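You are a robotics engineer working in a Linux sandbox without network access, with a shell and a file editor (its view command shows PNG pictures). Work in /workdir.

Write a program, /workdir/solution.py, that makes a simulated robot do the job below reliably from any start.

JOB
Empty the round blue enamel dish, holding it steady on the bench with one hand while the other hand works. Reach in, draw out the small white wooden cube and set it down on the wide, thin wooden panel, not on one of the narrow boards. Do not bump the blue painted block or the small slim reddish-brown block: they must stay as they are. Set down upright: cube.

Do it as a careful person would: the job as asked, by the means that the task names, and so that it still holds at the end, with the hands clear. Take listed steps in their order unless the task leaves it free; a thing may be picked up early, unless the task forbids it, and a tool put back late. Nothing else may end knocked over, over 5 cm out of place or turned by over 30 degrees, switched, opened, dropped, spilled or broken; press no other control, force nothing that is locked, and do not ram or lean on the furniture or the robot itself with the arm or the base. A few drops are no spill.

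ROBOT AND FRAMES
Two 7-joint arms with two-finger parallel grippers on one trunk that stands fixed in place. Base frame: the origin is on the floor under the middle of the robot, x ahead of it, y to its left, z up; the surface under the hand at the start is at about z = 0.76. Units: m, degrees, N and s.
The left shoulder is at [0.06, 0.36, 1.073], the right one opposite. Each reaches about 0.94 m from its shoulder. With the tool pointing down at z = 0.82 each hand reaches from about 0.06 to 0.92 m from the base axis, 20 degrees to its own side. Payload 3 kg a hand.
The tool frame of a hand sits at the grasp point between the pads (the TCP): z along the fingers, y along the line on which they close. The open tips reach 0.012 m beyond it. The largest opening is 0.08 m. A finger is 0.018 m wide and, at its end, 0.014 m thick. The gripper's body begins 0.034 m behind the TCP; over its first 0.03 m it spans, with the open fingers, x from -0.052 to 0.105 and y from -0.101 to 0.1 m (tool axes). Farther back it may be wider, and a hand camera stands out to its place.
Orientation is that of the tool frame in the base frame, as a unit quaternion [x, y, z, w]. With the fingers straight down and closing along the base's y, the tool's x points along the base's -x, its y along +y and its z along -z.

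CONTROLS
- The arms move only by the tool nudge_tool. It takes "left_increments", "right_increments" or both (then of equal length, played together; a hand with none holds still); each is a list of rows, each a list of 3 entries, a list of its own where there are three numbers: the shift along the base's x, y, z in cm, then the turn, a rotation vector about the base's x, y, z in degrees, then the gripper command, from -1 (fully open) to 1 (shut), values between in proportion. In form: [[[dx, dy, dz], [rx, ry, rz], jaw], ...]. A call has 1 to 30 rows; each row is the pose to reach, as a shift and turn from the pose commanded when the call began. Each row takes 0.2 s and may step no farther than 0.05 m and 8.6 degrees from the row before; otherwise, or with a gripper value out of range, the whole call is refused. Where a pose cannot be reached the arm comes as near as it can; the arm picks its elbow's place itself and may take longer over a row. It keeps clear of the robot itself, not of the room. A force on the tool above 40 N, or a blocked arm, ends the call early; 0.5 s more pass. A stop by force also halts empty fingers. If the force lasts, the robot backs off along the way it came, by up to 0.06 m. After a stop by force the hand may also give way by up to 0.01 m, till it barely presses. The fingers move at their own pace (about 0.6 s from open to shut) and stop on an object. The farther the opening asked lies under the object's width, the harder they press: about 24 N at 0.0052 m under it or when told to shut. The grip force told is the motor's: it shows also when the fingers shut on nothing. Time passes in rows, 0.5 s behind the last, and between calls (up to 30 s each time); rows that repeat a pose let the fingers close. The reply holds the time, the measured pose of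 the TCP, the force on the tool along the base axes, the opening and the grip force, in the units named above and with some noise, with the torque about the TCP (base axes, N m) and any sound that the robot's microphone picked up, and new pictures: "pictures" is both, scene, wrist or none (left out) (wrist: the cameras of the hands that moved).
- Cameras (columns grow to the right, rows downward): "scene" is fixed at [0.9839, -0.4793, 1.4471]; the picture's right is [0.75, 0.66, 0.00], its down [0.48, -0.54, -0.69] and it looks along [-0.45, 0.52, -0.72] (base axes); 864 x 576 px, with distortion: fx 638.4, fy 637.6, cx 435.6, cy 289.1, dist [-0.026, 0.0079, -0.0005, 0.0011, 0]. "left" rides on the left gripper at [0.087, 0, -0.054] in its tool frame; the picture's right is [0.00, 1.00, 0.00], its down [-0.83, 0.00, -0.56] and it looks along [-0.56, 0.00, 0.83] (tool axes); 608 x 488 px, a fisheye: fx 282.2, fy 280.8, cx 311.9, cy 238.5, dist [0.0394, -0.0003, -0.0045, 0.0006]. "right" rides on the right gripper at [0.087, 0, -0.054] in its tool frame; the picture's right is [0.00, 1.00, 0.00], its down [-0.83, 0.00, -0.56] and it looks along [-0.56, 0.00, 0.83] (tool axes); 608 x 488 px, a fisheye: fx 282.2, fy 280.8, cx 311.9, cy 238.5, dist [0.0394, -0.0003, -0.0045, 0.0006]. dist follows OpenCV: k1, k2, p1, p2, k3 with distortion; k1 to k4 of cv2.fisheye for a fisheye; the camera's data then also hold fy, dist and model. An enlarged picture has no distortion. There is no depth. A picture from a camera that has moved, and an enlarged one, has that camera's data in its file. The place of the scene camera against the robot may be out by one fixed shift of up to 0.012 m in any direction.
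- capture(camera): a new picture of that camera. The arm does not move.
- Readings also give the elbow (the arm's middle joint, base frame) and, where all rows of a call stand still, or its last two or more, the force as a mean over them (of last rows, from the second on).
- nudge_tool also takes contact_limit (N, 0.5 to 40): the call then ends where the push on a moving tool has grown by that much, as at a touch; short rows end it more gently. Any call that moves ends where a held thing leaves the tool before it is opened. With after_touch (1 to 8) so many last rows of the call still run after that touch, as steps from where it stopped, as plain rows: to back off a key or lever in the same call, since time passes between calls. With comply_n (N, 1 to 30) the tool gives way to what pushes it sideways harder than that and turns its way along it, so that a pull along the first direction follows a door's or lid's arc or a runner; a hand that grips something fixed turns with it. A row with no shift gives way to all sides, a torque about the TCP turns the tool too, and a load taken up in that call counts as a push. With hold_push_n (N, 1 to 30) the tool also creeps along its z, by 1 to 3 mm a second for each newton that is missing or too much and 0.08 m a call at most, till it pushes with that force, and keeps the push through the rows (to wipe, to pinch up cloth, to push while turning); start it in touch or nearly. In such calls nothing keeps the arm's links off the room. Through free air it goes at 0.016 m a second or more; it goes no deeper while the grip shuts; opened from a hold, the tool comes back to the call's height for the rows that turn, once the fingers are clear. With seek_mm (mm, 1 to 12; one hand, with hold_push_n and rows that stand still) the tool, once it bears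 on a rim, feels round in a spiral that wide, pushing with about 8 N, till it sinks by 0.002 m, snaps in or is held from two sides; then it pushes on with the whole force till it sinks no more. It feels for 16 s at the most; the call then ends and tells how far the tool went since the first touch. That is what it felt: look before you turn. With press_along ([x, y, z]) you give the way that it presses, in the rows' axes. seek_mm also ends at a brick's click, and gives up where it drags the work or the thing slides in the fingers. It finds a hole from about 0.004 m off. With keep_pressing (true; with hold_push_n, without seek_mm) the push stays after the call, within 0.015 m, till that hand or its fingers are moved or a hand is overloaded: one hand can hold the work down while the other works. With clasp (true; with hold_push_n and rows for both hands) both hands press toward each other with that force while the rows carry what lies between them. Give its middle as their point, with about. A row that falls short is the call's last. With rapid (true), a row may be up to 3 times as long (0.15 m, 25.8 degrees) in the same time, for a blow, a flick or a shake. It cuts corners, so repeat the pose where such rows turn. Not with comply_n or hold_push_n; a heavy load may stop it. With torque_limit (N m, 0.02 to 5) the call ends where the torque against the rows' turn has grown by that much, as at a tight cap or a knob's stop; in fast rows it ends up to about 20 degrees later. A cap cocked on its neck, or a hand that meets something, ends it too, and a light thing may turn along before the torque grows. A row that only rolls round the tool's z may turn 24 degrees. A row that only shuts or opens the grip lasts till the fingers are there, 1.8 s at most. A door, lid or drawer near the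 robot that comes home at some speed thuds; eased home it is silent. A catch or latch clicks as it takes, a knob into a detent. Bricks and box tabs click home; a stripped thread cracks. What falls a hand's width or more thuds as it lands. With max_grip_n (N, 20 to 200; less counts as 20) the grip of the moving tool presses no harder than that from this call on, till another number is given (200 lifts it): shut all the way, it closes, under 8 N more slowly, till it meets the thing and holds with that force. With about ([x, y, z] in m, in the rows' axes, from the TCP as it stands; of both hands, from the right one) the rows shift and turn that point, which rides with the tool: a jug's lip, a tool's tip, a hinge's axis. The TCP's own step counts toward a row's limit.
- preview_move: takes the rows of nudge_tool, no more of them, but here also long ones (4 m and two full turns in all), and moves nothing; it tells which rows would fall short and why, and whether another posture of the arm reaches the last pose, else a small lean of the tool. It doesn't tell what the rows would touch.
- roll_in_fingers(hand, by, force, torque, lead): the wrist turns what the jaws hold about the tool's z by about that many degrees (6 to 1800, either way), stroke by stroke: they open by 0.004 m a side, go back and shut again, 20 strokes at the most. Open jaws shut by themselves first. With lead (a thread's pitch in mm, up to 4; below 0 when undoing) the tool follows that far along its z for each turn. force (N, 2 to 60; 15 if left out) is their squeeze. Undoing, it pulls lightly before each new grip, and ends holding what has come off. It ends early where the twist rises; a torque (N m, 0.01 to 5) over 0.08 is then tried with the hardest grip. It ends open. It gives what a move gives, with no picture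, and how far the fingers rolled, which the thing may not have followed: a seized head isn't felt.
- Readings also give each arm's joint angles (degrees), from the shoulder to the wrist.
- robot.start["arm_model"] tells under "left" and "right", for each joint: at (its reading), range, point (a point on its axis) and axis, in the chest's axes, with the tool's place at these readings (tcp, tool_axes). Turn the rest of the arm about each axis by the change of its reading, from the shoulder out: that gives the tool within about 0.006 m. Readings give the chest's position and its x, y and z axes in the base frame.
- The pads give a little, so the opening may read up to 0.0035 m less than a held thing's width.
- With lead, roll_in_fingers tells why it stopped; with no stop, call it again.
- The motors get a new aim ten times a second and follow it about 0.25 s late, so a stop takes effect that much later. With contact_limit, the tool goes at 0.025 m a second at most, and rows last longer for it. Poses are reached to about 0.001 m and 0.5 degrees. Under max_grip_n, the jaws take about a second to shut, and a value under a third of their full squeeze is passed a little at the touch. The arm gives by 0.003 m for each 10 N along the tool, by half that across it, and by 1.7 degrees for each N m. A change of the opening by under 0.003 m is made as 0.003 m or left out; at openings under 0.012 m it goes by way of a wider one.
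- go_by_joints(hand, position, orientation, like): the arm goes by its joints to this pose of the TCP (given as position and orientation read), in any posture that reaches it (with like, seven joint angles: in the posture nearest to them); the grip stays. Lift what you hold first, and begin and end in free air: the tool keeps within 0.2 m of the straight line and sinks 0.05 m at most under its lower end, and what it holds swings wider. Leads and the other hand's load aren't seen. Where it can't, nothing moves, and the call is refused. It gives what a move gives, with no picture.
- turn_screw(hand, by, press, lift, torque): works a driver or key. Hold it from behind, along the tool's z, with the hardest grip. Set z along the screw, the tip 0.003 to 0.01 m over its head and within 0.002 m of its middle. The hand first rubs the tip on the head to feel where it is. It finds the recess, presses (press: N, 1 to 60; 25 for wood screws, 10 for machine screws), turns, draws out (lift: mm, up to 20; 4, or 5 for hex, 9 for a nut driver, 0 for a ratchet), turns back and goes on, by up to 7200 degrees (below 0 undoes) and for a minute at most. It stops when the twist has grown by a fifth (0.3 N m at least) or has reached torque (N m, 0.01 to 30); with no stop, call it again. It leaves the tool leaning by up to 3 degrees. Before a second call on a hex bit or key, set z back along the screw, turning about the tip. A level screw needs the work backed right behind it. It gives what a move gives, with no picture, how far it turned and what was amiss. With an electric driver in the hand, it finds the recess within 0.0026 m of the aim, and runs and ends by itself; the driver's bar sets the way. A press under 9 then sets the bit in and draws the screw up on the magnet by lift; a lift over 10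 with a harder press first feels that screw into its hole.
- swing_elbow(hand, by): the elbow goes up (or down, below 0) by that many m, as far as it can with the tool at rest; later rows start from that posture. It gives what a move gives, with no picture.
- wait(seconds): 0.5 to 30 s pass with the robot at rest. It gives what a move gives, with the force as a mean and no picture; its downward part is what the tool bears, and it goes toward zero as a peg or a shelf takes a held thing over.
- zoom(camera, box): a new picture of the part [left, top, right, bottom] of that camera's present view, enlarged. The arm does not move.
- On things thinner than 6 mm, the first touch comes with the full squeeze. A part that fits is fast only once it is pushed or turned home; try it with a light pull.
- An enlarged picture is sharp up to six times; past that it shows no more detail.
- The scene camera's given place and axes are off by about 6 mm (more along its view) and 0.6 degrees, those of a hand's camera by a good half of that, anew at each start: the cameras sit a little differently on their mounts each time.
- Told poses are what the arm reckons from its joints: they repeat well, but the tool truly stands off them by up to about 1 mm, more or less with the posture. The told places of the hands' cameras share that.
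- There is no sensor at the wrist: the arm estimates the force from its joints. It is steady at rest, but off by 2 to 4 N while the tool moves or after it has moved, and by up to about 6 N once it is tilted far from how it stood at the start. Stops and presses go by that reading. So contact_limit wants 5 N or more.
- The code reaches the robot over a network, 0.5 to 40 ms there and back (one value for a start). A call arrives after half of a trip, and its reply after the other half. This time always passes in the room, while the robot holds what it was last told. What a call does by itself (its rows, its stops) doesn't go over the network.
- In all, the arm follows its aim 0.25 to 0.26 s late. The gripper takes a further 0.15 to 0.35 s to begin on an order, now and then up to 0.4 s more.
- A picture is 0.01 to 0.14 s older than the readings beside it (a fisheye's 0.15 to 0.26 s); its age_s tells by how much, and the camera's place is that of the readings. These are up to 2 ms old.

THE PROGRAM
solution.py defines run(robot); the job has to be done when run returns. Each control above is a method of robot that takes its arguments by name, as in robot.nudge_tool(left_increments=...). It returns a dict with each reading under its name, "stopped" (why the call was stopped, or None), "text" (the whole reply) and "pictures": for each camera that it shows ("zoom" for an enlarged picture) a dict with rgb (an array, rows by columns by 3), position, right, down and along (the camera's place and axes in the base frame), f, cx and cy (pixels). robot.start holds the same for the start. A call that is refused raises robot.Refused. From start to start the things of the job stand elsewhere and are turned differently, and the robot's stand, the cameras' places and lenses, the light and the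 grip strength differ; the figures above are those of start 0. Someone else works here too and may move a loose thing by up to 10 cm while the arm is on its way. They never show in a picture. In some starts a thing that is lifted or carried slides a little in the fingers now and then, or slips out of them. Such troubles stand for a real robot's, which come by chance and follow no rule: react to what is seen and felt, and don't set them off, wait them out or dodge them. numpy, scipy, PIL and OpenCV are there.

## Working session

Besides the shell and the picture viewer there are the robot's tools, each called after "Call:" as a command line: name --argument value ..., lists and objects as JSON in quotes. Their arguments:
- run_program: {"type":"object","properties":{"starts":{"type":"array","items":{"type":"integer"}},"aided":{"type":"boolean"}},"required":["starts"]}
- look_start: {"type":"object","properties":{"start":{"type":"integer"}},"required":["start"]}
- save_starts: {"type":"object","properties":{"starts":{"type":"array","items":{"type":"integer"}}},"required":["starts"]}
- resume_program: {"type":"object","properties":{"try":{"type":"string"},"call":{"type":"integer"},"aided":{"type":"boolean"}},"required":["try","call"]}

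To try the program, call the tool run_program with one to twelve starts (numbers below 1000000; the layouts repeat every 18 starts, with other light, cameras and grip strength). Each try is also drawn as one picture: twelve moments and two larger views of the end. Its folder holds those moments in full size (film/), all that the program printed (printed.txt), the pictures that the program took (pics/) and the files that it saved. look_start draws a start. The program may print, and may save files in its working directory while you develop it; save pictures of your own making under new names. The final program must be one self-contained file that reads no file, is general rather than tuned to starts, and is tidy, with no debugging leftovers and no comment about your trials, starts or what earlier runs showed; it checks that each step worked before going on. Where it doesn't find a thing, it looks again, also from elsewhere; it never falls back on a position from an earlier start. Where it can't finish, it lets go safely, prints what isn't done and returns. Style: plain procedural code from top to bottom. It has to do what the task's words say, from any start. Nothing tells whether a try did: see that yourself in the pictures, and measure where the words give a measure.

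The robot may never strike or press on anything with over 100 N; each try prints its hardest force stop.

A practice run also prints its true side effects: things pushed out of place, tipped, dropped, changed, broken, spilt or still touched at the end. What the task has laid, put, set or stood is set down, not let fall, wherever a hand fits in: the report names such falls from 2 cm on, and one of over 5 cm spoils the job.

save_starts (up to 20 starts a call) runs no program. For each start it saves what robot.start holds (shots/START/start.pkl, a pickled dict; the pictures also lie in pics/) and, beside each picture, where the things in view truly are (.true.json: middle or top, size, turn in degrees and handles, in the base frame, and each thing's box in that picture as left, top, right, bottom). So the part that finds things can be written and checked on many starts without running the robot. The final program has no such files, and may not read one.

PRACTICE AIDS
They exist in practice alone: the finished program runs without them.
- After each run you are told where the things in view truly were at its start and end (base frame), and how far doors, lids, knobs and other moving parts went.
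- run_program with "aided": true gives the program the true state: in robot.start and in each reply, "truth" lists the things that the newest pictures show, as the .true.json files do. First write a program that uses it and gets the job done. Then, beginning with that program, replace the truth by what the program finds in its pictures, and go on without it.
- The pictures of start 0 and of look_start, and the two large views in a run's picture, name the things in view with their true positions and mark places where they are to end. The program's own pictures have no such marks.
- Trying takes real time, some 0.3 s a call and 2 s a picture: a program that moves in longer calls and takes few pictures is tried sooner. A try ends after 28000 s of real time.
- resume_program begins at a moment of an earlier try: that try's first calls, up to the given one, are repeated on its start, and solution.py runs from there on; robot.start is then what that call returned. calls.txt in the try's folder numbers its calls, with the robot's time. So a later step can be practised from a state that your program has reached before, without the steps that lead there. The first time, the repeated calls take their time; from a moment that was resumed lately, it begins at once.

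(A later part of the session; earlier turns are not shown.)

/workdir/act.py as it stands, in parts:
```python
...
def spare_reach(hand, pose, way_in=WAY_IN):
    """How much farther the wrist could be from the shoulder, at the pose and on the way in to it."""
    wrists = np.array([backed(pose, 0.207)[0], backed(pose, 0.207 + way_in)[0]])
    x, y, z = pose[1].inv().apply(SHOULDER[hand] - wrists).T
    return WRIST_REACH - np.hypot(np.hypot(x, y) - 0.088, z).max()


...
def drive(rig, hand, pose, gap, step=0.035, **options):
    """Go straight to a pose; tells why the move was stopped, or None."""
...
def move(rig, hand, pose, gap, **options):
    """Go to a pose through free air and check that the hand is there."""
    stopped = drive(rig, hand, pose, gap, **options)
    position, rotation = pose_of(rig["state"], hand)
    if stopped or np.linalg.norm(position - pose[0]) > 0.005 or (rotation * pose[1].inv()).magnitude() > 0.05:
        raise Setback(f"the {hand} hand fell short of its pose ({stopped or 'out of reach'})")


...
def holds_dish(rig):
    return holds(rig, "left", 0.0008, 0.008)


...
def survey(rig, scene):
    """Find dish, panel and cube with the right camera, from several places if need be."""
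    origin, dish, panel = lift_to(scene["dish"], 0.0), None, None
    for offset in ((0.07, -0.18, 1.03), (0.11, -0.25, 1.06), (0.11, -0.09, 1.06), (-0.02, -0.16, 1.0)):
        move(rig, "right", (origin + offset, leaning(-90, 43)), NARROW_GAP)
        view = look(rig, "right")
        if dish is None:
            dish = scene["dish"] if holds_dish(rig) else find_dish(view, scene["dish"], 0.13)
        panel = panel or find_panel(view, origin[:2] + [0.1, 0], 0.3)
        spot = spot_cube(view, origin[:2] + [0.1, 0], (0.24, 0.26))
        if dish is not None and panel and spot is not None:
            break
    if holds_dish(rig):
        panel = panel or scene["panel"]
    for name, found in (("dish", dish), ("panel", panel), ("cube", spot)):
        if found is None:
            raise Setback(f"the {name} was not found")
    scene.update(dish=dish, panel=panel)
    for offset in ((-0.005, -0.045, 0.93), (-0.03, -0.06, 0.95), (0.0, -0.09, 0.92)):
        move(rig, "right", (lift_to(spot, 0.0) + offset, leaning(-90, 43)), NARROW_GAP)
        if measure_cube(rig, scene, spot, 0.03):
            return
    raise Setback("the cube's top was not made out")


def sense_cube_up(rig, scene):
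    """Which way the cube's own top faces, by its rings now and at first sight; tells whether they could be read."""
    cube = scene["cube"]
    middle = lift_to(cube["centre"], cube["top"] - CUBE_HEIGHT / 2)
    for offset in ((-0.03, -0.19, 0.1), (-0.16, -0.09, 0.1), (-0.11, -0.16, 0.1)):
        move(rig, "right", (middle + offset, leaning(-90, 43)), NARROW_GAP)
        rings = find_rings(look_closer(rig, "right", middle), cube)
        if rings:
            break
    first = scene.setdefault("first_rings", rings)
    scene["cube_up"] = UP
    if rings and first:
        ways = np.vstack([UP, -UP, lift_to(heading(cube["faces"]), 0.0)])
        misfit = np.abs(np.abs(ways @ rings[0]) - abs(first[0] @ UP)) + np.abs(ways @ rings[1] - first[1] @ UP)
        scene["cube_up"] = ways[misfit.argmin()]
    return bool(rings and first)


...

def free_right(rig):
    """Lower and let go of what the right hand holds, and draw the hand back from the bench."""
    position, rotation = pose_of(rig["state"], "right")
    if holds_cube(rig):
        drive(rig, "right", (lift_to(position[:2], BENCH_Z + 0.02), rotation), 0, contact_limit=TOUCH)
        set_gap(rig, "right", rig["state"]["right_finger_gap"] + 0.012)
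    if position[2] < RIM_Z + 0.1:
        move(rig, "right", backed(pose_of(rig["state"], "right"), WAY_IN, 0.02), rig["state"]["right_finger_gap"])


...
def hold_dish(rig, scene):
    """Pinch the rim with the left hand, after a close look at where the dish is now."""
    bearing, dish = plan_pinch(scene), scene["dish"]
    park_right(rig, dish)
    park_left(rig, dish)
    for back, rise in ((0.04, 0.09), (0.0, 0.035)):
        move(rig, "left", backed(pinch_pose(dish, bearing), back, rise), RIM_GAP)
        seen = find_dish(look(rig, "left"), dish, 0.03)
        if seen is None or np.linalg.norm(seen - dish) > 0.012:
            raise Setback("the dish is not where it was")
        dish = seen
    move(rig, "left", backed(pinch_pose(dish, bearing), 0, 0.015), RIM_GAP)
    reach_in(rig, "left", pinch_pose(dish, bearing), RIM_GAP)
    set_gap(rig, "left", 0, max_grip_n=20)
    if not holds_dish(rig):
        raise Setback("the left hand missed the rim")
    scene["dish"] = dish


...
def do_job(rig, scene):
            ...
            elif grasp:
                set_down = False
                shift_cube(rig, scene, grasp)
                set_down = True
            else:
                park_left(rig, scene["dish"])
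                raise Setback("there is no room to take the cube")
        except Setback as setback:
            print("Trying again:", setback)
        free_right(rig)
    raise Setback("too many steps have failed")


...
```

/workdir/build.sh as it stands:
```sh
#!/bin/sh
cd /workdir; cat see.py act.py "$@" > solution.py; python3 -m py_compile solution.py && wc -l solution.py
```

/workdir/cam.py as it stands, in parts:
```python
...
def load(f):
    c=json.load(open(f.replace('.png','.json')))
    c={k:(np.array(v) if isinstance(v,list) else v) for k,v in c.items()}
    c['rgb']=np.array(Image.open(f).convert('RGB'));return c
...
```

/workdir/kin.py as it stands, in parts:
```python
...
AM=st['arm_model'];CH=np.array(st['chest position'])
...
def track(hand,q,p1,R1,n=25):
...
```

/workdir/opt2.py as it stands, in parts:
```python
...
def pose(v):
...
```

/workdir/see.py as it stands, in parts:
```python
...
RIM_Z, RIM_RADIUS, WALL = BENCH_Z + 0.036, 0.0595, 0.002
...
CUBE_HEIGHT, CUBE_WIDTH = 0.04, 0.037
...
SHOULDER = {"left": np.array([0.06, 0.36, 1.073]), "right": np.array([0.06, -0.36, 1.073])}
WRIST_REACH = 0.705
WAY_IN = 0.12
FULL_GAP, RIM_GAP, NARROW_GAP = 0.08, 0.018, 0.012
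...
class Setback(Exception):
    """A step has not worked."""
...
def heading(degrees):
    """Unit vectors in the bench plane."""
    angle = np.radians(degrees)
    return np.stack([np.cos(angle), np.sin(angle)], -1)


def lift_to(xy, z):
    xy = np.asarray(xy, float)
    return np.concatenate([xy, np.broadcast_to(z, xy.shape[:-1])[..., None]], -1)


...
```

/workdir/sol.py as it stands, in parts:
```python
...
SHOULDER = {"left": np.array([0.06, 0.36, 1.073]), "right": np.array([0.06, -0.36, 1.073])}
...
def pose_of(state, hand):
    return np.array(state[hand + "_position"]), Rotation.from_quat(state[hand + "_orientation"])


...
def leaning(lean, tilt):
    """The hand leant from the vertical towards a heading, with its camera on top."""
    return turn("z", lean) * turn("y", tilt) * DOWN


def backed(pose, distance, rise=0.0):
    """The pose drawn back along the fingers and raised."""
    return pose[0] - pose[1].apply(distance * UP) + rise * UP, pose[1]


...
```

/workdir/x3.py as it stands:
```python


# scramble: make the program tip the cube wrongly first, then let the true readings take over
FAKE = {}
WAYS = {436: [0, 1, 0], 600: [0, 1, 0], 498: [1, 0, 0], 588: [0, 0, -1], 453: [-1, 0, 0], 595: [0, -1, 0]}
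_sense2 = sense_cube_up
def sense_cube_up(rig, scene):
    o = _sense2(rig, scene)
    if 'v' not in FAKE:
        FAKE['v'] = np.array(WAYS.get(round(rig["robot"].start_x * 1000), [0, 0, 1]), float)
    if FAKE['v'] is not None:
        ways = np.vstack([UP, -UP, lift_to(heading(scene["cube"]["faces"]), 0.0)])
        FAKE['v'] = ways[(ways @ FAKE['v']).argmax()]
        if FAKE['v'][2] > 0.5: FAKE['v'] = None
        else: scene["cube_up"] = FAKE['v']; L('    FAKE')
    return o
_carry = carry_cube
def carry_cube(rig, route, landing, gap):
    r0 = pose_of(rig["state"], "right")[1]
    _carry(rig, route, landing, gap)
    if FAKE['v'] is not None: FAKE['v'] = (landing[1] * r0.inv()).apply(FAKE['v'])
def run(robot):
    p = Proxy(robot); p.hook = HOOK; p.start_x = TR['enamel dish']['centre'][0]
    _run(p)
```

View /workdir/start0/pics/000_scene.png

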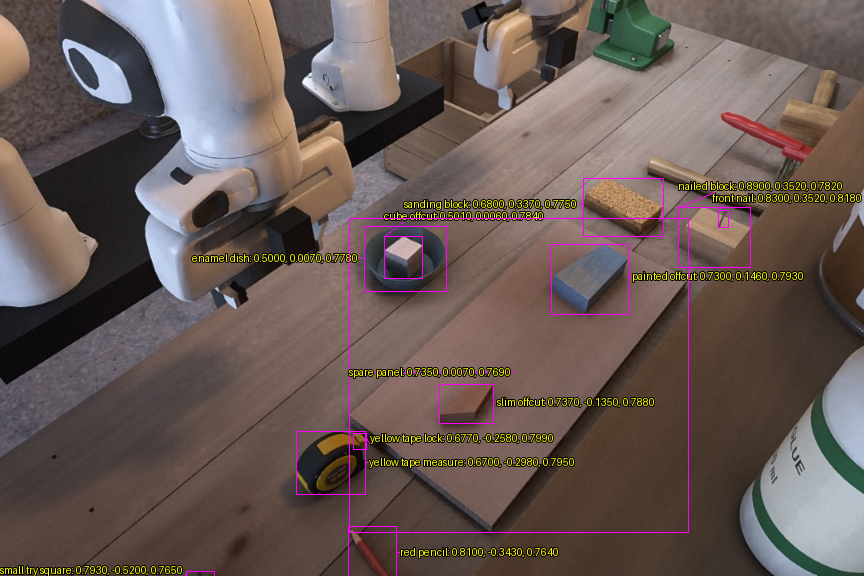

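```bash
cd /workdir && ./build.sh && cp solution.py sol.py && cat > t17.py <<'E'
import pickle
from sol import *
from kin import track,AM,fk
st=pickle.load(open('runs/016_start14/st056.pkl','rb'))
q0=st['right_joint angles'];print(q0, AM['right']['range'])
def near(pose):
    x,y,z=pose[1].inv().apply(SHOULDER['right']-backed(pose,0.207)[0]);return np.hypot(np.hypot(x,y)-0.088,z)
print('view',near(pose_of(st,'right')))
for x in (0.407,0.44,0.479,0.5):
  for tilt in (25,49):
    for back in (0,0.06,0.12):
        p=backed((np.array([x,-0.174,0.79]),leaning(-135,tilt)),back,0.02*(back>0))
        q,e,ea,pts=track('right',q0,p[0],p[1],n=15)
        print(x,tilt,back,'near %.3f'%near(p),'true %.3f'%np.linalg.norm(pts[5]-pts[1]),np.round(q),'%.3f %.1f'%(e,ea))
E
python3 t17.py; sed -n 55,62p runs/016_start14/calls.txt | cut -c1-300
```

```text
811 solution.py
[-42.0, -6.0, 23.5, 160.2, 53.6, 57.4, 27.6] [[-164.0, 164.0], [-99.0, 99.0], [-164.0, 164.0], [6.0, 174.0], [-164.0, 164.0], [-33.0, 179.0], [-209.0, 119.0]]
view 0.26666869084470374
0.407 25 0 near 0.264 true 0.389 [  9.  19.  20. 142. 159.   4.   2.] 0.000 0.0
0.407 25 0.06 near 0.214 true 0.304 [-18.  -2.  56. 158. 112.   5.  62.] 0.000 0.0
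0.407 25 0.12 near 0.183 true 0.233 [-16. -33.  56. 170.  87.  28.  96.] 0.000 0.0
0.407 49 0 near 0.265 true 0.316 [-17.  19.  36. 156. 158.  36.  -9.] 0.000 0.0
0.407 49 0.06 near 0.193 true 0.249 [-21.  -6.  45. 168. 148.  36.  16.] 0.000 0.0
0.407 49 0.12 near 0.135 true 0.213 [ 13. -23.  11. 174. 137.  29.  27.] 0.031 2.9
0.44 25 0 near 0.290 true 0.415 [  7.  22.  20. 137. 151.   2.   9.] 0.000 0.0
0.44 25 0.06 near 0.243 true 0.328 [-18.   4.  53. 153. 106.   2.  64.] 0.000 0.0
0.44 25 0.12 near 0.214 true 0.263 [-21. -24.  55. 165.  84.  24.  94.] 0.000 0.0
0.44 49 0 near 0.287 true 0.346 [-17.  21.  34. 150. 155.  33.  -8.] 0.000 0.0
0.44 49 0.06 near 0.217 true 0.281 [-22.  -0.  43. 162. 145.  33.  14.] 0.000 0.0
0.44 49 0.12 near 0.161 true 0.217 [-19. -21.  42. 173. 133.  38.  36.] 0.000 0.0
0.479 25 0 near 0.323 true 0.442 [  5.  26.  23. 132. 139.  -1.  19.] 0.000 0.0
0.479 25 0.06 near 0.279 true 0.347 [-18.   9.  49. 150.  92.  -0.  73.] 0.000 0.0
0.479 25 0.12 near 0.251 true 0.296 [-25. -15.  54. 159.  77.  18.  94.] 0.000 0.0
0.479 49 0 near 0.315 true 0.381 [-16.  25.  33. 144. 152.  29.  -6.] 0.000 0.0
0.479 49 0.06 near 0.248 true 0.319 [-23.   6.  40. 155. 142.  30.  12.] 0.000 0.0
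0.479 49 0.12 near 0.194 true 0.258 [-23. -13.  42. 166. 130.  35.  32.] 0.000 0.0
0.5 25 0 near 0.341 true 0.454 [  3.  28.  25. 129. 132.  -3.  25.] 0.000 0.0
0.5 25 0.06 near 0.299 true 0.355 [-17.  11.  47. 149.  82.  -1.  81.] 0.000 0.0
0.5 25 0.12 near 0.272 true 0.312 [-26. -10.  54. 156.  72.  16.  96.] 0.000 0.0
0.5 49 0 near 0.331 true 0.400 [-15.  26.  32. 140. 150.  27.  -5.] 0.000 0.0
0.5 49 0.06 near 0.265 true 0.339 [-23.   9.  39. 151. 140.  28.  12.] 0.000 0.0
0.5 49 0.12 near 0.213 true 0.280 [-25.  -9.  41. 162. 129.  33.  31.] 0.000 0.0
55 72.8 s nudge_tool
56 72.8 s capture
57 72.8 s zoom
58 74.4 s nudge_tool
59 75.2 s nudge_tool
60 75.9 s nudge_tool
61 77.4 s nudge_tool
62 78.3 s nudge_tool
```

```bash
cd /workdir && cp see.py keep/see2.py && cp act.py keep/act2.py && python3 - <<'E'
import re
s=open('see.py').read()
s=s.replace("WRIST_REACH = 0.705\n","WRIST_NEAREST, WRIST_FARTHEST = 0.18, 0.705\n")
open('see.py','w').write(s)
a=open('act.py').read()
def rep(o,n):
    global a
    assert a.count(o)==1,o
    a=a.replace(o,n)
rep('''    """How much farther the wrist could be from the shoulder, at the pose and on the way in to it."""''',
    '''    """How far the wrist keeps within its range from the shoulder, at the pose and on the way in to it."""''')
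rep('''    return WRIST_REACH - np.hypot(np.hypot(x, y) - 0.088, z).max()
''','''    distances = np.hypot(np.hypot(x, y) - 0.088, z)
    return min(distances.min() - WRIST_NEAREST, WRIST_FARTHEST - distances.max())


def viewpoints(origin, offsets):
    """Poses for looking with the right hand from round a point, as far as they are in reach."""
    poses = [(origin + offset, leaning(-90, 43)) for offset in offsets]
    return [pose for pose in poses if spare_reach("right", pose, 0) > 0]
''')
rep('''    origin, dish, panel = lift_to(scene["dish"], 0.0), None, None
    for offset in ((0.07, -0.18, 1.03), (0.11, -0.25, 1.06), (0.11, -0.09, 1.06), (-0.02, -0.16, 1.0)):
        move(rig, "right", (origin + offset, leaning(-90, 43)), NARROW_GAP)
''','''    origin, dish, panel, spot = lift_to(scene["dish"], 0.0), None, None, None
    for pose in viewpoints(origin, ((0.07, -0.18, 1.03), (0.11, -0.25, 1.06), (0.11, -0.09, 1.06), (-0.02, -0.16, 1))):
        move(rig, "right", pose, NARROW_GAP)
''')
rep('''    for offset in ((-0.005, -0.045, 0.93), (-0.03, -0.06, 0.95), (0.0, -0.09, 0.92)):
        move(rig, "right", (lift_to(spot, 0.0) + offset, leaning(-90, 43)), NARROW_GAP)
''','''    offsets = (-0.005, -0.045, 0.93), (-0.03, -0.06, 0.95), (0.0, -0.09, 0.92), (-0.09, -0.05, 0.95)
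    for pose in viewpoints(lift_to(spot, 0.0), offsets):
        move(rig, "right", pose, NARROW_GAP)
''')
rep('''    cube = scene["cube"]
    middle = lift_to(cube["centre"], cube["top"] - CUBE_HEIGHT / 2)
    for offset in ((-0.03, -0.19, 0.1), (-0.16, -0.09, 0.1), (-0.11, -0.16, 0.1)):
        move(rig, "right", (middle + offset, leaning(-90, 43)), NARROW_GAP)
''','''    cube, rings = scene["cube"], None
    middle = lift_to(cube["centre"], cube["top"] - CUBE_HEIGHT / 2)
    for pose in viewpoints(middle, lift_to(0.19 * heading([-100, -150, -125, -75, -50]), 0.1)):
        move(rig, "right", pose, NARROW_GAP)
''')
rep('''        move(rig, "right", backed(pose_of(rig["state"], "right"), WAY_IN, 0.02), rig["state"]["right_finger_gap"])
''','''        drive(rig, "right", backed(pose_of(rig["state"], "right"), WAY_IN, 0.02), rig["state"]["right_finger_gap"])
    if rig["state"]["right_position"][2] < RIM_Z + 0.05:
        raise Setback("the right hand has not come away from the bench")
''')
rep('''        try:
            if not holds_dish(rig):
                park_left''','''        try:
            free_right(rig)
            if not holds_dish(rig):
                park_left''')
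rep('''            print("Trying again:", setback)
        free_right(rig)
''','''            print("Trying again:", setback)
''')
open('act.py','w').write(a)
E
./build.sh && cp solution.py sol.py && python3 t15.py
```

```text
821 solution.py
== dish (0.436, 0.02)
normal 37 tilt 43 to -87 -> tilt 43 to -90 lift [ 0  0 44] tw 15 via [ 52 -87] left 9 tape 89 obst 5 ik 0 0.8s
normal 53 tilt 49 to -87 -> tilt 49 to -90 lift [ 0  0 44] tw 15 via [ 52 -87] left 11 tape 80 obst 3 ik 0 0.9s
dish u+y tilt 43 to -87 -> tilt 43 to -46 lift [ 0  0 44] tw 15 via [  15 -131] left 11 tape 34 obst 5 ik 0 0.8s
dish u+x tilt 43 to -87 -> tilt 43 to -136 lift [ 0  0 44] tw 15 via [  15 -131] left 11 tape 60 obst 5 ik 0 0.8s
W -56 1 TIP tilt 49 to -49 need 41 left 30 tape 15 obst 15 ik 0
W -56 -1 TIP tilt 33 to 131 need 30 left 20 tape 20 obst 11 ik 10
W -49 1 TIP tilt 49 to -42 need 38 left 31 tape 12 obst 16 ik 0
W -49 -1 TIP tilt 33 to 138 need 31 left 25 tape 21 obst 21 ik 7
W -43 1 TIP tilt 49 to -36 need 42 left 36 tape 12 obst 13 ik 0
W -43 -1 TIP tilt 33 to 144 need 36 left 32 tape 21 obst 21 ik 5
W -30 1 tilt 43 to -117 -> tilt 43 to -136 lift [ 0  0 30] tw 15 via [  39 -176] left 127 tape 48 obst 34 ik 0 1.1s
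W -30 -1 tilt 43 to -117 -> tilt 43 to -136 lift [ 0  0 30] tw 15 via [  39 -176] left 127 tape 48 obst 34 ik 0 1.2s
W cross tilt 49 to -133 -> tilt 49 to -46 lift [ 0  0 30] tw 0 via [  40 -175] left 136 tape 17 obst 19 ik 0 1.0s
W up -46 tilt 49 to -133 -> tilt 49 to -105 lift [ 0  0 30] tw 0 via [  52 -166] left 39 tape 38 obst 15 ik 0 1.2s
W up -30 tilt 43 to -117 -> tilt 43 to -105 lift [ 0  0 30] tw 0 via [  80 -138] left 35 tape 38 obst 20 ik 0 1.2s
W up 0 tilt 37 to -87 -> tilt 37 to -90 lift [ 0  0 30] tw 0 via [  79 -132] left 41 tape 24 obst 21 ik 0 1.2s
W up 20 tilt 37 to -67 -> tilt 37 to -90 lift [ 0  0 30] tw 15 via [  81 -138] left 45 tape 36 obst 18 ik 0 1.2s
panel lying tilt 37 to -87 -> tilt 37 to -46 lift [ 0  0 30] tw 0 via [154 -60] left 51 tape 41 obst 15 ik 0 0.7s
== dish (0.6, 0.06)
normal 37 tilt 43 to -87 -> tilt 43 to -105 lift [ 0  0 44] tw 15 via [ 52 -91] left 9 tape 87 obst 5 ik 0 0.8s
normal 53 tilt 49 to -87 -> tilt 49 to -105 lift [ 0  0 44] tw 15 via [ 52 -87] left 11 tape 80 obst 3 ik 0 0.8s
dish u+y tilt 43 to -87 -> tilt 43 to -46 lift [ 0  0 44] tw 15 via [  15 -131] left 11 tape 34 obst 5 ik 0 0.7s
dish u+x tilt 43 to -87 -> tilt 43 to -136 lift [ 0  0 44] tw 15 via [  15 -131] left 11 tape 60 obst 5 ik 0 0.8s
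W -56 1 TIP tilt 49 to -49 need 41 left 30 tape 15 obst 15 ik 0
W -56 -1 TIP tilt 33 to 131 need 30 left 20 tape 20 obst 11 ik 0
W -49 1 TIP tilt 49 to -42 need 38 left 31 tape 12 obst 16 ik 0
W -49 -1 TIP tilt 33 to 138 need 31 left 25 tape 21 obst 21 ik 0
W -43 1 tilt 49 to -130 -> tilt 49 to -136 lift [ 0  0 30] tw 0 via [  38 -175] left 131 tape 59 obst 51 ik 0 1.1s
W -43 -1 tilt 49 to -130 -> tilt 49 to -136 lift [ 0  0 30] tw 0 via [  38 -175] left 131 tape 59 obst 51 ik 0 1.1s
W -30 1 tilt 43 to -117 -> tilt 43 to -136 lift [ 0  0 30] tw 15 via [  39 -176] left 127 tape 48 obst 34 ik 0 1.1s
W -30 -1 tilt 43 to -117 -> tilt 43 to -136 lift [ 0  0 30] tw 15 via [  39 -176] left 127 tape 48 obst 34 ik 0 1.1s
W cross tilt 49 to -133 -> tilt 49 to -46 lift [ 0  0 30] tw 0 via [  40 -175] left 136 tape 17 obst 19 ik 0 1.1s
W up -46 tilt 49 to -133 -> tilt 49 to -105 lift [ 0  0 30] tw 0 via [  52 -166] left 39 tape 38 obst 15 ik 0 1.2s
W up -30 tilt 43 to -117 -> tilt 43 to -105 lift [ 0  0 30] tw 0 via [  58 -173] left 29 tape 29 obst 19 ik 0 1.2s
W up 0 tilt 37 to -87 -> tilt 37 to -105 lift [ 0  0 30] tw 0 via [  79 -136] left 35 tape 24 obst 21 ik 0 1.2s
W up 20 tilt 37 to -67 -> tilt 37 to -105 lift [ 0  0 30] tw 0 via [  81 -141] left 38 tape 36 obst 18 ik 0 1.3s
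panel lying tilt 49 to -87 -> tilt 49 to -46 lift [ 0  0 30] tw 15 via [154 -60] left 43 tape 17 obst 8 ik 0 0.7s
```

```bash
cd /workdir && python3 - <<'E'
import pickle,cv2,json,glob
st=pickle.load(open('runs/016_start14/st039.pkl','rb'))
cv2.imwrite('pics/v1.png',cv2.resize(st['pictures']['right']['rgb'][...,::-1],None,fx=1.6,fy=1.6))
T={}
for f in glob.glob('shots/0/pics/*.true.json')+glob.glob('shots/0/*.true.json'):
    d=json.load(open(f)); d=d if isinstance(d,list) else d.get('things',d)
    for t in d: T[t['name']]=t
for n,t in T.items(): print(n,t.get('centre') or t.get('top'),t.get('size'))
E
```

```text
enamel dish [0.5, 0.007, 0.778] [0.12, 0.117, 0.036]
cube offcut [0.501, 0.006, 0.784] [0.044, 0.039, 0.04]
spare panel top [0.735, 0.007, 0.778] [0.44, 0.19]
painted offcut [0.73, 0.146, 0.793] [0.113, 0.062, 0.03]
slim offcut [0.737, -0.135, 0.788] [0.077, 0.03, 0.02]
yellow tape lock [0.677, -0.258, 0.799] None
yellow tape measure [0.67, -0.298, 0.795] [0.072, 0.035, 0.07]
yellow tape hook [0.672, -0.286, 0.769] None
sanding block [0.68, 0.337, 0.775] [0.11, 0.062, 0.03]
spare panel [0.735, 0.007, 0.769] [0.48, 0.215, 0.018]
red pencil [0.81, -0.343, 0.764] [0.17, 0.009, 0.007]
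front nail [0.83, 0.352, 0.818] None
small try square [0.793, -0.52, 0.765] [0.285, 0.12, 0.016]
middle nail [0.89, 0.352, 0.818] None
felt waxing block [0.935, -0.293, 0.774] [0.052, 0.042, 0.028]
nailed block [0.89, 0.352, 0.782] [0.2, 0.06, 0.045]
```

View /workdir/pics/v1.png

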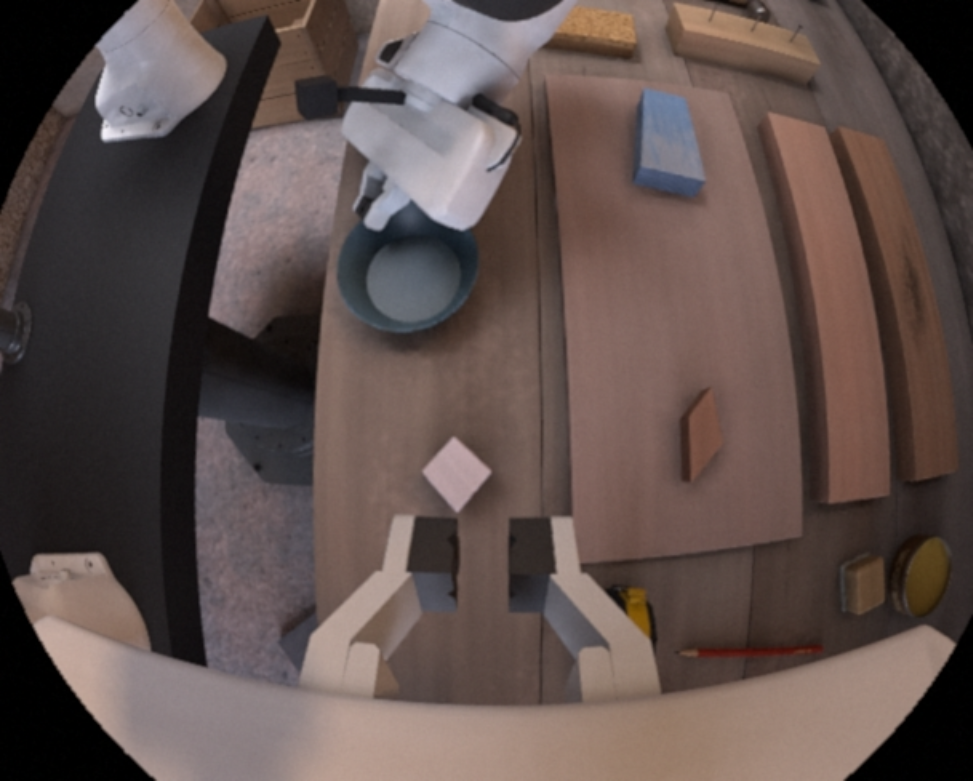

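```bash
cd /workdir && ./build.sh dbg.py x3.py && python3 - <<'E'
import json,glob
for s in range(18):
    T={}
    for f in glob.glob(f'shots/{s}/pics/*.true.json')+glob.glob(f'shots/{s}/*.true.json'):
        d=json.load(open(f)); d=d if isinstance(d,list) else d.get('things',d)
        for t in d: T[t['name']]=t
    print(s,T.get('enamel dish',{}).get('centre'),end='; ')
E
```

```text
904 solution.py
0 [0.5, 0.007, 0.778]; 1 [0.52, -0.03, 0.778]; 2 [0.588, -0.03, 0.778]; 3 [0.555, 0.02, 0.778]; 4 [0.595, 0.02, 0.778]; 5 [0.484, 0.02, 0.778]; 6 [0.519, 0.02, 0.778]; 7 [0.481, -0.03, 0.778]; 8 [0.6, 0.06, 0.778]; 9 [0.5, 0.071, 0.778]; 10 [0.55, -0.025, 0.778]; 11 [0.498, 0.07, 0.778]; 12 [0.453, 0.02, 0.778]; 13 [0.6, -0.023, 0.778]; 14 [0.436, 0.02, 0.778]; 15 [0.453, 0.07, 0.778]; 16 [0.473, 0.02, 0.778]; 17 [0.466, 0.02, 0.778]; 
```

Call:
run_program --starts '[14,26,2,12,4]' --aided true

```text
start 14: the program ran to its end; ended at 148 s after 124 calls; force stops 0; side effects: none; picture: runs/017_start14/film.png
truly, at the start (base frame, m): enamel dish middle [0.436, 0.02, 0.778], turned -90.0 degrees; cube offcut middle [0.437, 0.019, 0.784], turned -90.0 degrees; spare panel top top [0.671, 0.02, 0.778], turned -90.0 degrees; painted offcut middle [0.666, 0.159, 0.793], turned -90.0 degrees; slim offcut middle [0.673, -0.122, 0.788], turned -90.0 degrees; sanding block middle [0.616, 0.35, 0.775], turned -5.0 degrees; yellow tape lock middle [0.613, -0.245, 0.799], slid to 0.0 (shut 0.0, open 0.01); front nail middle [0.766, 0.365, 0.818], slid to 0.0 (shut 0.0, open 0.029); yellow tape measure middle [0.606, -0.285, 0.795], turned 80.0 degrees; yellow tape hook middle [0.608, -0.273, 0.769], slid to -0.0 (shut 0.0, open 0.554); middle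 nail middle [0.826, 0.365, 0.818], slid to 0.0 (shut 0.0, open 0.029); nailed block middle [0.826, 0.365, 0.782], turned 0.0 degrees; spare panel middle [0.671, 0.02, 0.769], turned -89.0 degrees; back nail middle [0.886, 0.365, 0.818], slid to 0.0 (shut 0.0, open 0.029); red pencil middle [0.746, -0.33, 0.764], turned -10.0 degrees; hammer middle [0.746, 0.5, 0.776], turned 3.0 degrees
truly, at the end (base frame, m): enamel dish middle [0.434, 0.021, 0.778], turned -91.0 degrees; cube offcut middle [0.641, 0.002, 0.798], turned -23.0 degrees; spare panel top top [0.671, 0.02, 0.778], turned -90.0 degrees; painted offcut middle [0.666, 0.159, 0.793], turned -90.0 degrees; slim offcut middle [0.673, -0.122, 0.788], turned -90.0 degrees; yellow tape lock middle [0.613, -0.245, 0.799], slid to 0.0 (shut 0.0, open 0.01); yellow tape measure middle [0.606, -0.285, 0.795], turned 80.0 degrees; yellow tape hook middle [0.608, -0.273, 0.769], slid to -0.0 (shut 0.0, open 0.554); spare panel middle [0.671, 0.02, 0.769], turned -89.0 degrees; sanding block middle [0.616, 0.35, 0.775], turned -5.0 degrees; red pencil middle [0.746, -0.33, 0.764], turned -10.0 degrees; front nail middle [0.766, 0.365, 0.818], slid to 0.0 (shut 0.0, open 0.029); sundries drawer middle [0.543, 0.04, 0.632], slid to 0.0 (shut 0.0, open 0.32); planed board middle [0.851, 0.02, 0.775], turned -91.0 degrees; paint brush middle [0.55, 0.06, 0.611], turned -87.0 degrees; felt waxing block middle [0.871, -0.28, 0.774], turned -80.0 degrees
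truly, parts that move: yellow tape lock slides from 0 (shut) to 10 (open) mm: 0 at the start, 0 to 0 on the way, 0 at the end; front nail slides from 0 (shut) to 29 (open) mm: 0 at the start, 0 to 0 on the way, 0 at the end; yellow tape hook slides from 0 (shut) to 554 (open) mm: -0 at the start, -0 to -0 on the way, -0 at the end; middle nail slides from 0 (shut) to 29 (open) mm: 0 at the start, 0 to 0 on the way, 0 at the end; back nail slides from 0 (shut) to 29 (open) mm: 0 at the start, 0 to 0 on the way, 0 at the end; sundries drawer slides from 0 (shut) to 320 (open) mm: 0 at the start, 0 to 0 on the way, 0 at the end
Trying again: the right hand fell short of its pose (out of reach)
Trying again: the right hand fell short of its pose (out of reach)
Trying again: the right hand fell short of its pose (out of reach)
Trying again: the right hand fell short of its pose (out of reach)
Trying again: the right hand fell short of its pose (out of reach)
Trying again: the right hand fell short of its pose (out of reach)
Trying again: the right hand fell short of its pose (out of reach)
Trying again: the right hand fell short of its pose (out of reach)
Trying again: the right hand fell short of its pose (out of reach)
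Trying again: the right hand fell short of its pose (out of reach)
Trying again: the right hand fell short of its pose (out of reach)
Trying again: the right hand fell short of its pose (out of reach)
Trying again: the right hand fell short of its pose (out of reach)
Trying again: the right hand fell short of its pose (out of reach)
Trying again: the right hand fell short of its pose (out of reach)
Trying again: the right hand fell short of its pose (out of reach)
Trying again: the right hand fell short of its pose (out of reach)
Trying again: the right hand fell short of its pose (out of reach)
Trying again: the right hand fell short of its pose (out of reach)
Trying again: the right hand fell short of its pose (out of reach)
Trying again: the right hand fell short of its pose (out of reach)
Trying again: the right hand fell short of its pose (out of reach)
Trying again: the right hand fell short of its pose (out of reach)
Trying again: the right hand fell short of its pose (out of reach)
Trying again: the right hand fell short of its pose (out of reach)
Not done: the cube has not been stood upright on the panel; too many steps have failed
Not done: a hand is not clear; the right hand fell short of its pose (out of reach)

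start 26: the program ran to its end; ended at 700 s after 579 calls; force stops 0; side effects: none; picture: runs/017_start26/film.png
truly, at the start (base frame, m): enamel dish middle [0.6, 0.06, 0.778], turned -90.0 degrees; cube offcut middle [0.601, 0.059, 0.784], turned -90.0 degrees; spare panel top top [0.835, 0.06, 0.778], turned -90.0 degrees; painted offcut middle [0.83, 0.199, 0.793], turned -90.0 degrees; slim offcut middle [0.837, -0.082, 0.788], turned -90.0 degrees; yellow tape lock middle [0.777, -0.205, 0.799], slid to 0.0 (shut 0.0, open 0.01); yellow tape measure middle [0.77, -0.245, 0.795], turned 80.0 degrees; sanding block middle [0.78, 0.39, 0.775], turned -5.0 degrees; yellow tape hook middle [0.772, -0.233, 0.769], slid to -0.0 (shut 0.0, open 0.554); spare panel middle [0.835, 0.06, 0.769], turned -89.0 degrees; front nail middle [0.93, 0.405, 0.818], slid to 0.0 (shut 0.0, open 0.029)
truly, at the end (base frame, m): enamel dish middle [0.6, 0.06, 0.778], turned -92.0 degrees; cube offcut middle [0.648, -0.108, 0.78], turned -53.0 degrees; spare panel top top [0.835, 0.06, 0.778], turned -90.0 degrees; painted offcut middle [0.83, 0.199, 0.793], turned -90.0 degrees; slim offcut middle [0.837, -0.082, 0.788], turned -90.0 degrees; yellow tape lock middle [0.777, -0.205, 0.799], slid to 0.0 (shut 0.0, open 0.01); yellow tape measure middle [0.77, -0.245, 0.795], turned 80.0 degrees; yellow tape hook middle [0.772, -0.233, 0.769], slid to -0.0 (shut 0.0, open 0.554); sanding block middle [0.78, 0.39, 0.775], turned -5.0 degrees; front nail middle [0.93, 0.405, 0.818], slid to 0.0 (shut 0.0, open 0.029); spare panel middle [0.835, 0.06, 0.769], turned -89.0 degrees; red pencil middle [0.91, -0.29, 0.764], turned -10.0 degrees; small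 try square middle [0.893, -0.47, 0.765], turned 0.0 degrees; middle nail middle [0.99, 0.405, 0.818], slid to 0.0 (shut 0.0, open 0.029); nailed block middle [0.99, 0.405, 0.782], turned 0.0 degrees
truly, parts that move: yellow tape lock slides from 0 (shut) to 10 (open) mm: 0 at the start, 0 to 0 on the way, 0 at the end; yellow tape hook slides from 0 (shut) to 554 (open) mm: -0 at the start, -0 to -0 on the way, -0 at the end; front nail slides from 0 (shut) to 29 (open) mm: 0 at the start, 0 to 0 on the way, 0 at the end; tool drawer slides from 0 (shut) to 320 (open) mm: 0 at the start, 0 to 0 on the way, 0 at the end; middle nail slides from 0 (shut) to 29 (open) mm: 0 at the start, 0 to 0 on the way, 0 at the end; sundries drawer slides from 0 (shut) to 320 (open) mm: 0 at the start, 0 to 0 on the way, 0 at the end
Trying again: the right hand missed the cube
Not done: the cube has not been stood upright on the panel; too many steps have failed

start 2: the program ran to its end; ended at 218 s after 172 calls; force stops 0; side effects: none; picture: runs/017_start2/film.png
truly, at the start (base frame, m): enamel dish middle [0.588, -0.03, 0.778], turned -90.0 degrees; cube offcut middle [0.589, -0.031, 0.784], turned -90.0 degrees; spare panel top top [0.823, -0.03, 0.778], turned -90.0 degrees; painted offcut middle [0.818, 0.109, 0.793], turned -90.0 degrees; slim offcut middle [0.825, -0.172, 0.788], turned -90.0 degrees; sanding block middle [0.768, 0.3, 0.775], turned -5.0 degrees; yellow tape lock middle [0.765, -0.295, 0.799], slid to 0.0 (shut 0.0, open 0.01); yellow tape measure middle [0.758, -0.335, 0.795], turned 80.0 degrees; yellow tape hook middle [0.76, -0.323, 0.769], slid to -0.0 (shut 0.0, open 0.554)
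truly, at the end (base frame, m): enamel dish middle [0.586, -0.029, 0.778], turned -92.0 degrees; cube offcut middle [0.78, -0.039, 0.798], turned -7.0 degrees; spare panel top top [0.823, -0.03, 0.778], turned -90.0 degrees; painted offcut middle [0.818, 0.109, 0.793], turned -90.0 degrees; slim offcut middle [0.825, -0.172, 0.788], turned -90.0 degrees; yellow tape lock middle [0.765, -0.295, 0.799], slid to 0.0 (shut 0.0, open 0.01); yellow tape measure middle [0.758, -0.335, 0.795], turned 80.0 degrees; yellow tape hook middle [0.76, -0.323, 0.769], slid to -0.0 (shut 0.0, open 0.554); sanding block middle [0.768, 0.3, 0.775], turned -5.0 degrees; front nail middle [0.918, 0.315, 0.818], slid to 0.0 (shut 0.0, open 0.029); small try square middle [0.843, -0.52, 0.765], turned 0.0 degrees; spare panel middle [0.823, -0.03, 0.769], turned -89.0 degrees; red pencil middle [0.898, -0.38, 0.764], turned -10.0 degrees; middle nail middle [0.978, 0.315, 0.818], slid to 0.0 (shut 0.0, open 0.029); tool drawer middle [0.593, 0.45, 0.632], slid to 0.0 (shut 0.0, open 0.32); nailed block middle [0.978, 0.315, 0.782], turned 0.0 degrees
truly, parts that move: yellow tape lock slides from 0 (shut) to 10 (open) mm: 0 at the start, 0 to 0 on the way, 0 at the end; yellow tape hook slides from 0 (shut) to 554 (open) mm: -0 at the start, -0 to -0 on the way, -0 at the end; front nail slides from 0 (shut) to 29 (open) mm: 0 at the start, 0 to 0 on the way, 0 at the end; middle nail slides from 0 (shut) to 29 (open) mm: 0 at the start, 0 to 0 on the way, 0 at the end; sundries drawer slides from 0 (shut) to 320 (open) mm: 0 at the start, 0 to 0 on the way, 0 at the end; tool drawer slides from 0 (shut) to 320 (open) mm: 0 at the start, 0 to 0 on the way, 0 at the end
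The dish is empty and the cube stands upright on the panel.

start 12: the program ran to its end; ended at 132 s after 100 calls; force stops 0; side effects: none; picture: runs/017_start12/film.png
truly, at the start (base frame, m): enamel dish middle [0.453, 0.02, 0.778], turned -90.0 degrees; cube offcut middle [0.454, 0.019, 0.784], turned -90.0 degrees; spare panel top top [0.688, 0.02, 0.778], turned -90.0 degrees; painted offcut middle [0.683, 0.159, 0.793], turned -90.0 degrees; slim offcut middle [0.69, -0.122, 0.788], turned -90.0 degrees; yellow tape lock middle [0.63, -0.245, 0.799], slid to 0.0 (shut 0.0, open 0.01); yellow tape measure middle [0.623, -0.285, 0.795], turned 80.0 degrees; yellow tape hook middle [0.625, -0.273, 0.769], slid to -0.0 (shut 0.0, open 0.554); sanding block middle [0.633, 0.35, 0.775], turned -5.0 degrees; front nail middle [0.783, 0.365, 0.818], slid to 0.0 (shut 0.0, open 0.029); spare panel middle [0.688, 0.02, 0.769], turned -89.0 degrees; red pencil middle [0.763, -0.33, 0.764], turned -10.0 degrees; middle nail middle [0.843, 0.365, 0.818], slid to 0.0 (shut 0.0, open 0.029); nailed block middle [0.843, 0.365, 0.782], turned 0.0 degrees; small try square middle [0.793, -0.47, 0.765], turned 0.0 degrees; felt waxing block middle [0.888, -0.28, 0.774], turned -80.0 degrees
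truly, at the end (base frame, m): enamel dish middle [0.451, 0.019, 0.778], turned -92.0 degrees; cube offcut middle [0.646, 0.009, 0.798], turned -94.0 degrees; spare panel top top [0.688, 0.02, 0.778], turned -90.0 degrees; painted offcut middle [0.683, 0.159, 0.793], turned -90.0 degrees; slim offcut middle [0.69, -0.122, 0.788], turned -90.0 degrees; yellow tape lock middle [0.63, -0.245, 0.799], slid to 0.0 (shut 0.0, open 0.01); yellow tape measure middle [0.623, -0.285, 0.795], turned 80.0 degrees; yellow tape hook middle [0.625, -0.273, 0.769], slid to -0.0 (shut 0.0, open 0.554); sanding block middle [0.633, 0.35, 0.775], turned -5.0 degrees; front nail middle [0.783, 0.365, 0.818], slid to 0.0 (shut 0.0, open 0.029); spare panel middle [0.688, 0.02, 0.769], turned -89.0 degrees; red pencil middle [0.763, -0.33, 0.764], turned -10.0 degrees; small try square middle [0.793, -0.47, 0.765], turned 0.0 degrees; middle nail middle [0.843, 0.365, 0.818], slid to 0.0 (shut 0.0, open 0.029); nailed block middle [0.843, 0.365, 0.782], turned 0.0 degrees
truly, parts that move: yellow tape lock slides from 0 (shut) to 10 (open) mm: 0 at the start, 0 to 0 on the way, 0 at the end; yellow tape hook slides from 0 (shut) to 554 (open) mm: -0 at the start, -0 to -0 on the way, -0 at the end; front nail slides from 0 (shut) to 29 (open) mm: 0 at the start, 0 to 0 on the way, 0 at the end; middle nail slides from 0 (shut) to 29 (open) mm: 0 at the start, 0 to 0 on the way, 0 at the end
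The dish is empty and the cube stands upright on the panel.

start 4: the program ran to its end; ended at 142 s after 112 calls; force stops 0; side effects: none; picture: runs/017_start4/film.png
truly, at the start (base frame, m): enamel dish middle [0.595, 0.02, 0.778], turned -90.0 degrees; cube offcut middle [0.596, 0.019, 0.784], turned -90.0 degrees; spare panel top top [0.83, 0.02, 0.778], turned -90.0 degrees; painted offcut middle [0.825, 0.159, 0.793], turned -90.0 degrees; slim offcut middle [0.832, -0.122, 0.788], turned -90.0 degrees; yellow tape lock middle [0.772, -0.245, 0.799], slid to 0.0 (shut 0.0, open 0.01); yellow tape measure middle [0.765, -0.285, 0.795], turned 80.0 degrees; sanding block middle [0.775, 0.35, 0.775], turned -5.0 degrees; yellow tape hook middle [0.767, -0.273, 0.769], slid to -0.0 (shut 0.0, open 0.554); spare panel middle [0.83, 0.02, 0.769], turned -89.0 degrees; sundries drawer middle [0.593, 0.04, 0.632], slid to 0.0 (shut 0.0, open 0.32)
truly, at the end (base frame, m): enamel dish middle [0.593, 0.018, 0.778], turned -92.0 degrees; cube offcut middle [0.79, 0.012, 0.798], turned -22.0 degrees; spare panel top top [0.83, 0.02, 0.778], turned -90.0 degrees; painted offcut middle [0.825, 0.159, 0.793], turned -90.0 degrees; slim offcut middle [0.832, -0.122, 0.788], turned -90.0 degrees; yellow tape lock middle [0.772, -0.245, 0.799], slid to 0.0 (shut 0.0, open 0.01); yellow tape measure middle [0.765, -0.285, 0.795], turned 80.0 degrees; yellow tape hook middle [0.767, -0.273, 0.769], slid to -0.0 (shut 0.0, open 0.554); sanding block middle [0.775, 0.35, 0.775], turned -5.0 degrees; front nail middle [0.925, 0.365, 0.818], slid to 0.0 (shut 0.0, open 0.029); small try square middle [0.843, -0.47, 0.765], turned 0.0 degrees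; spare panel middle [0.83, 0.02, 0.769], turned -89.0 degrees; red pencil middle [0.905, -0.33, 0.764], turned -10.0 degrees; middle nail middle [0.985, 0.365, 0.818], slid to 0.0 (shut 0.0, open 0.029); nailed block middle [0.985, 0.365, 0.782], turned 0.0 degrees
truly, parts that move: yellow tape lock slides from 0 (shut) to 10 (open) mm: 0 at the start, 0 to 0 on the way, 0 at the end; yellow tape hook slides from 0 (shut) to 554 (open) mm: -0 at the start, -0 to -0 on the way, -0 at the end; sundries drawer slides from 0 (shut) to 320 (open) mm: 0 at the start, 0 to 0 on the way, 0 at the end; tool drawer slides from 0 (shut) to 320 (open) mm: 0 at the start, 0 to 0 on the way, 0 at the end; front nail slides from 0 (shut) to 29 (open) mm: 0 at the start, 0 to 0 on the way, 0 at the end; middle nail slides from 0 (shut) to 29 (open) mm: 0 at the start, 0 to 0 on the way, 0 at the end
The dish is empty and the cube stands upright on the panel.
```

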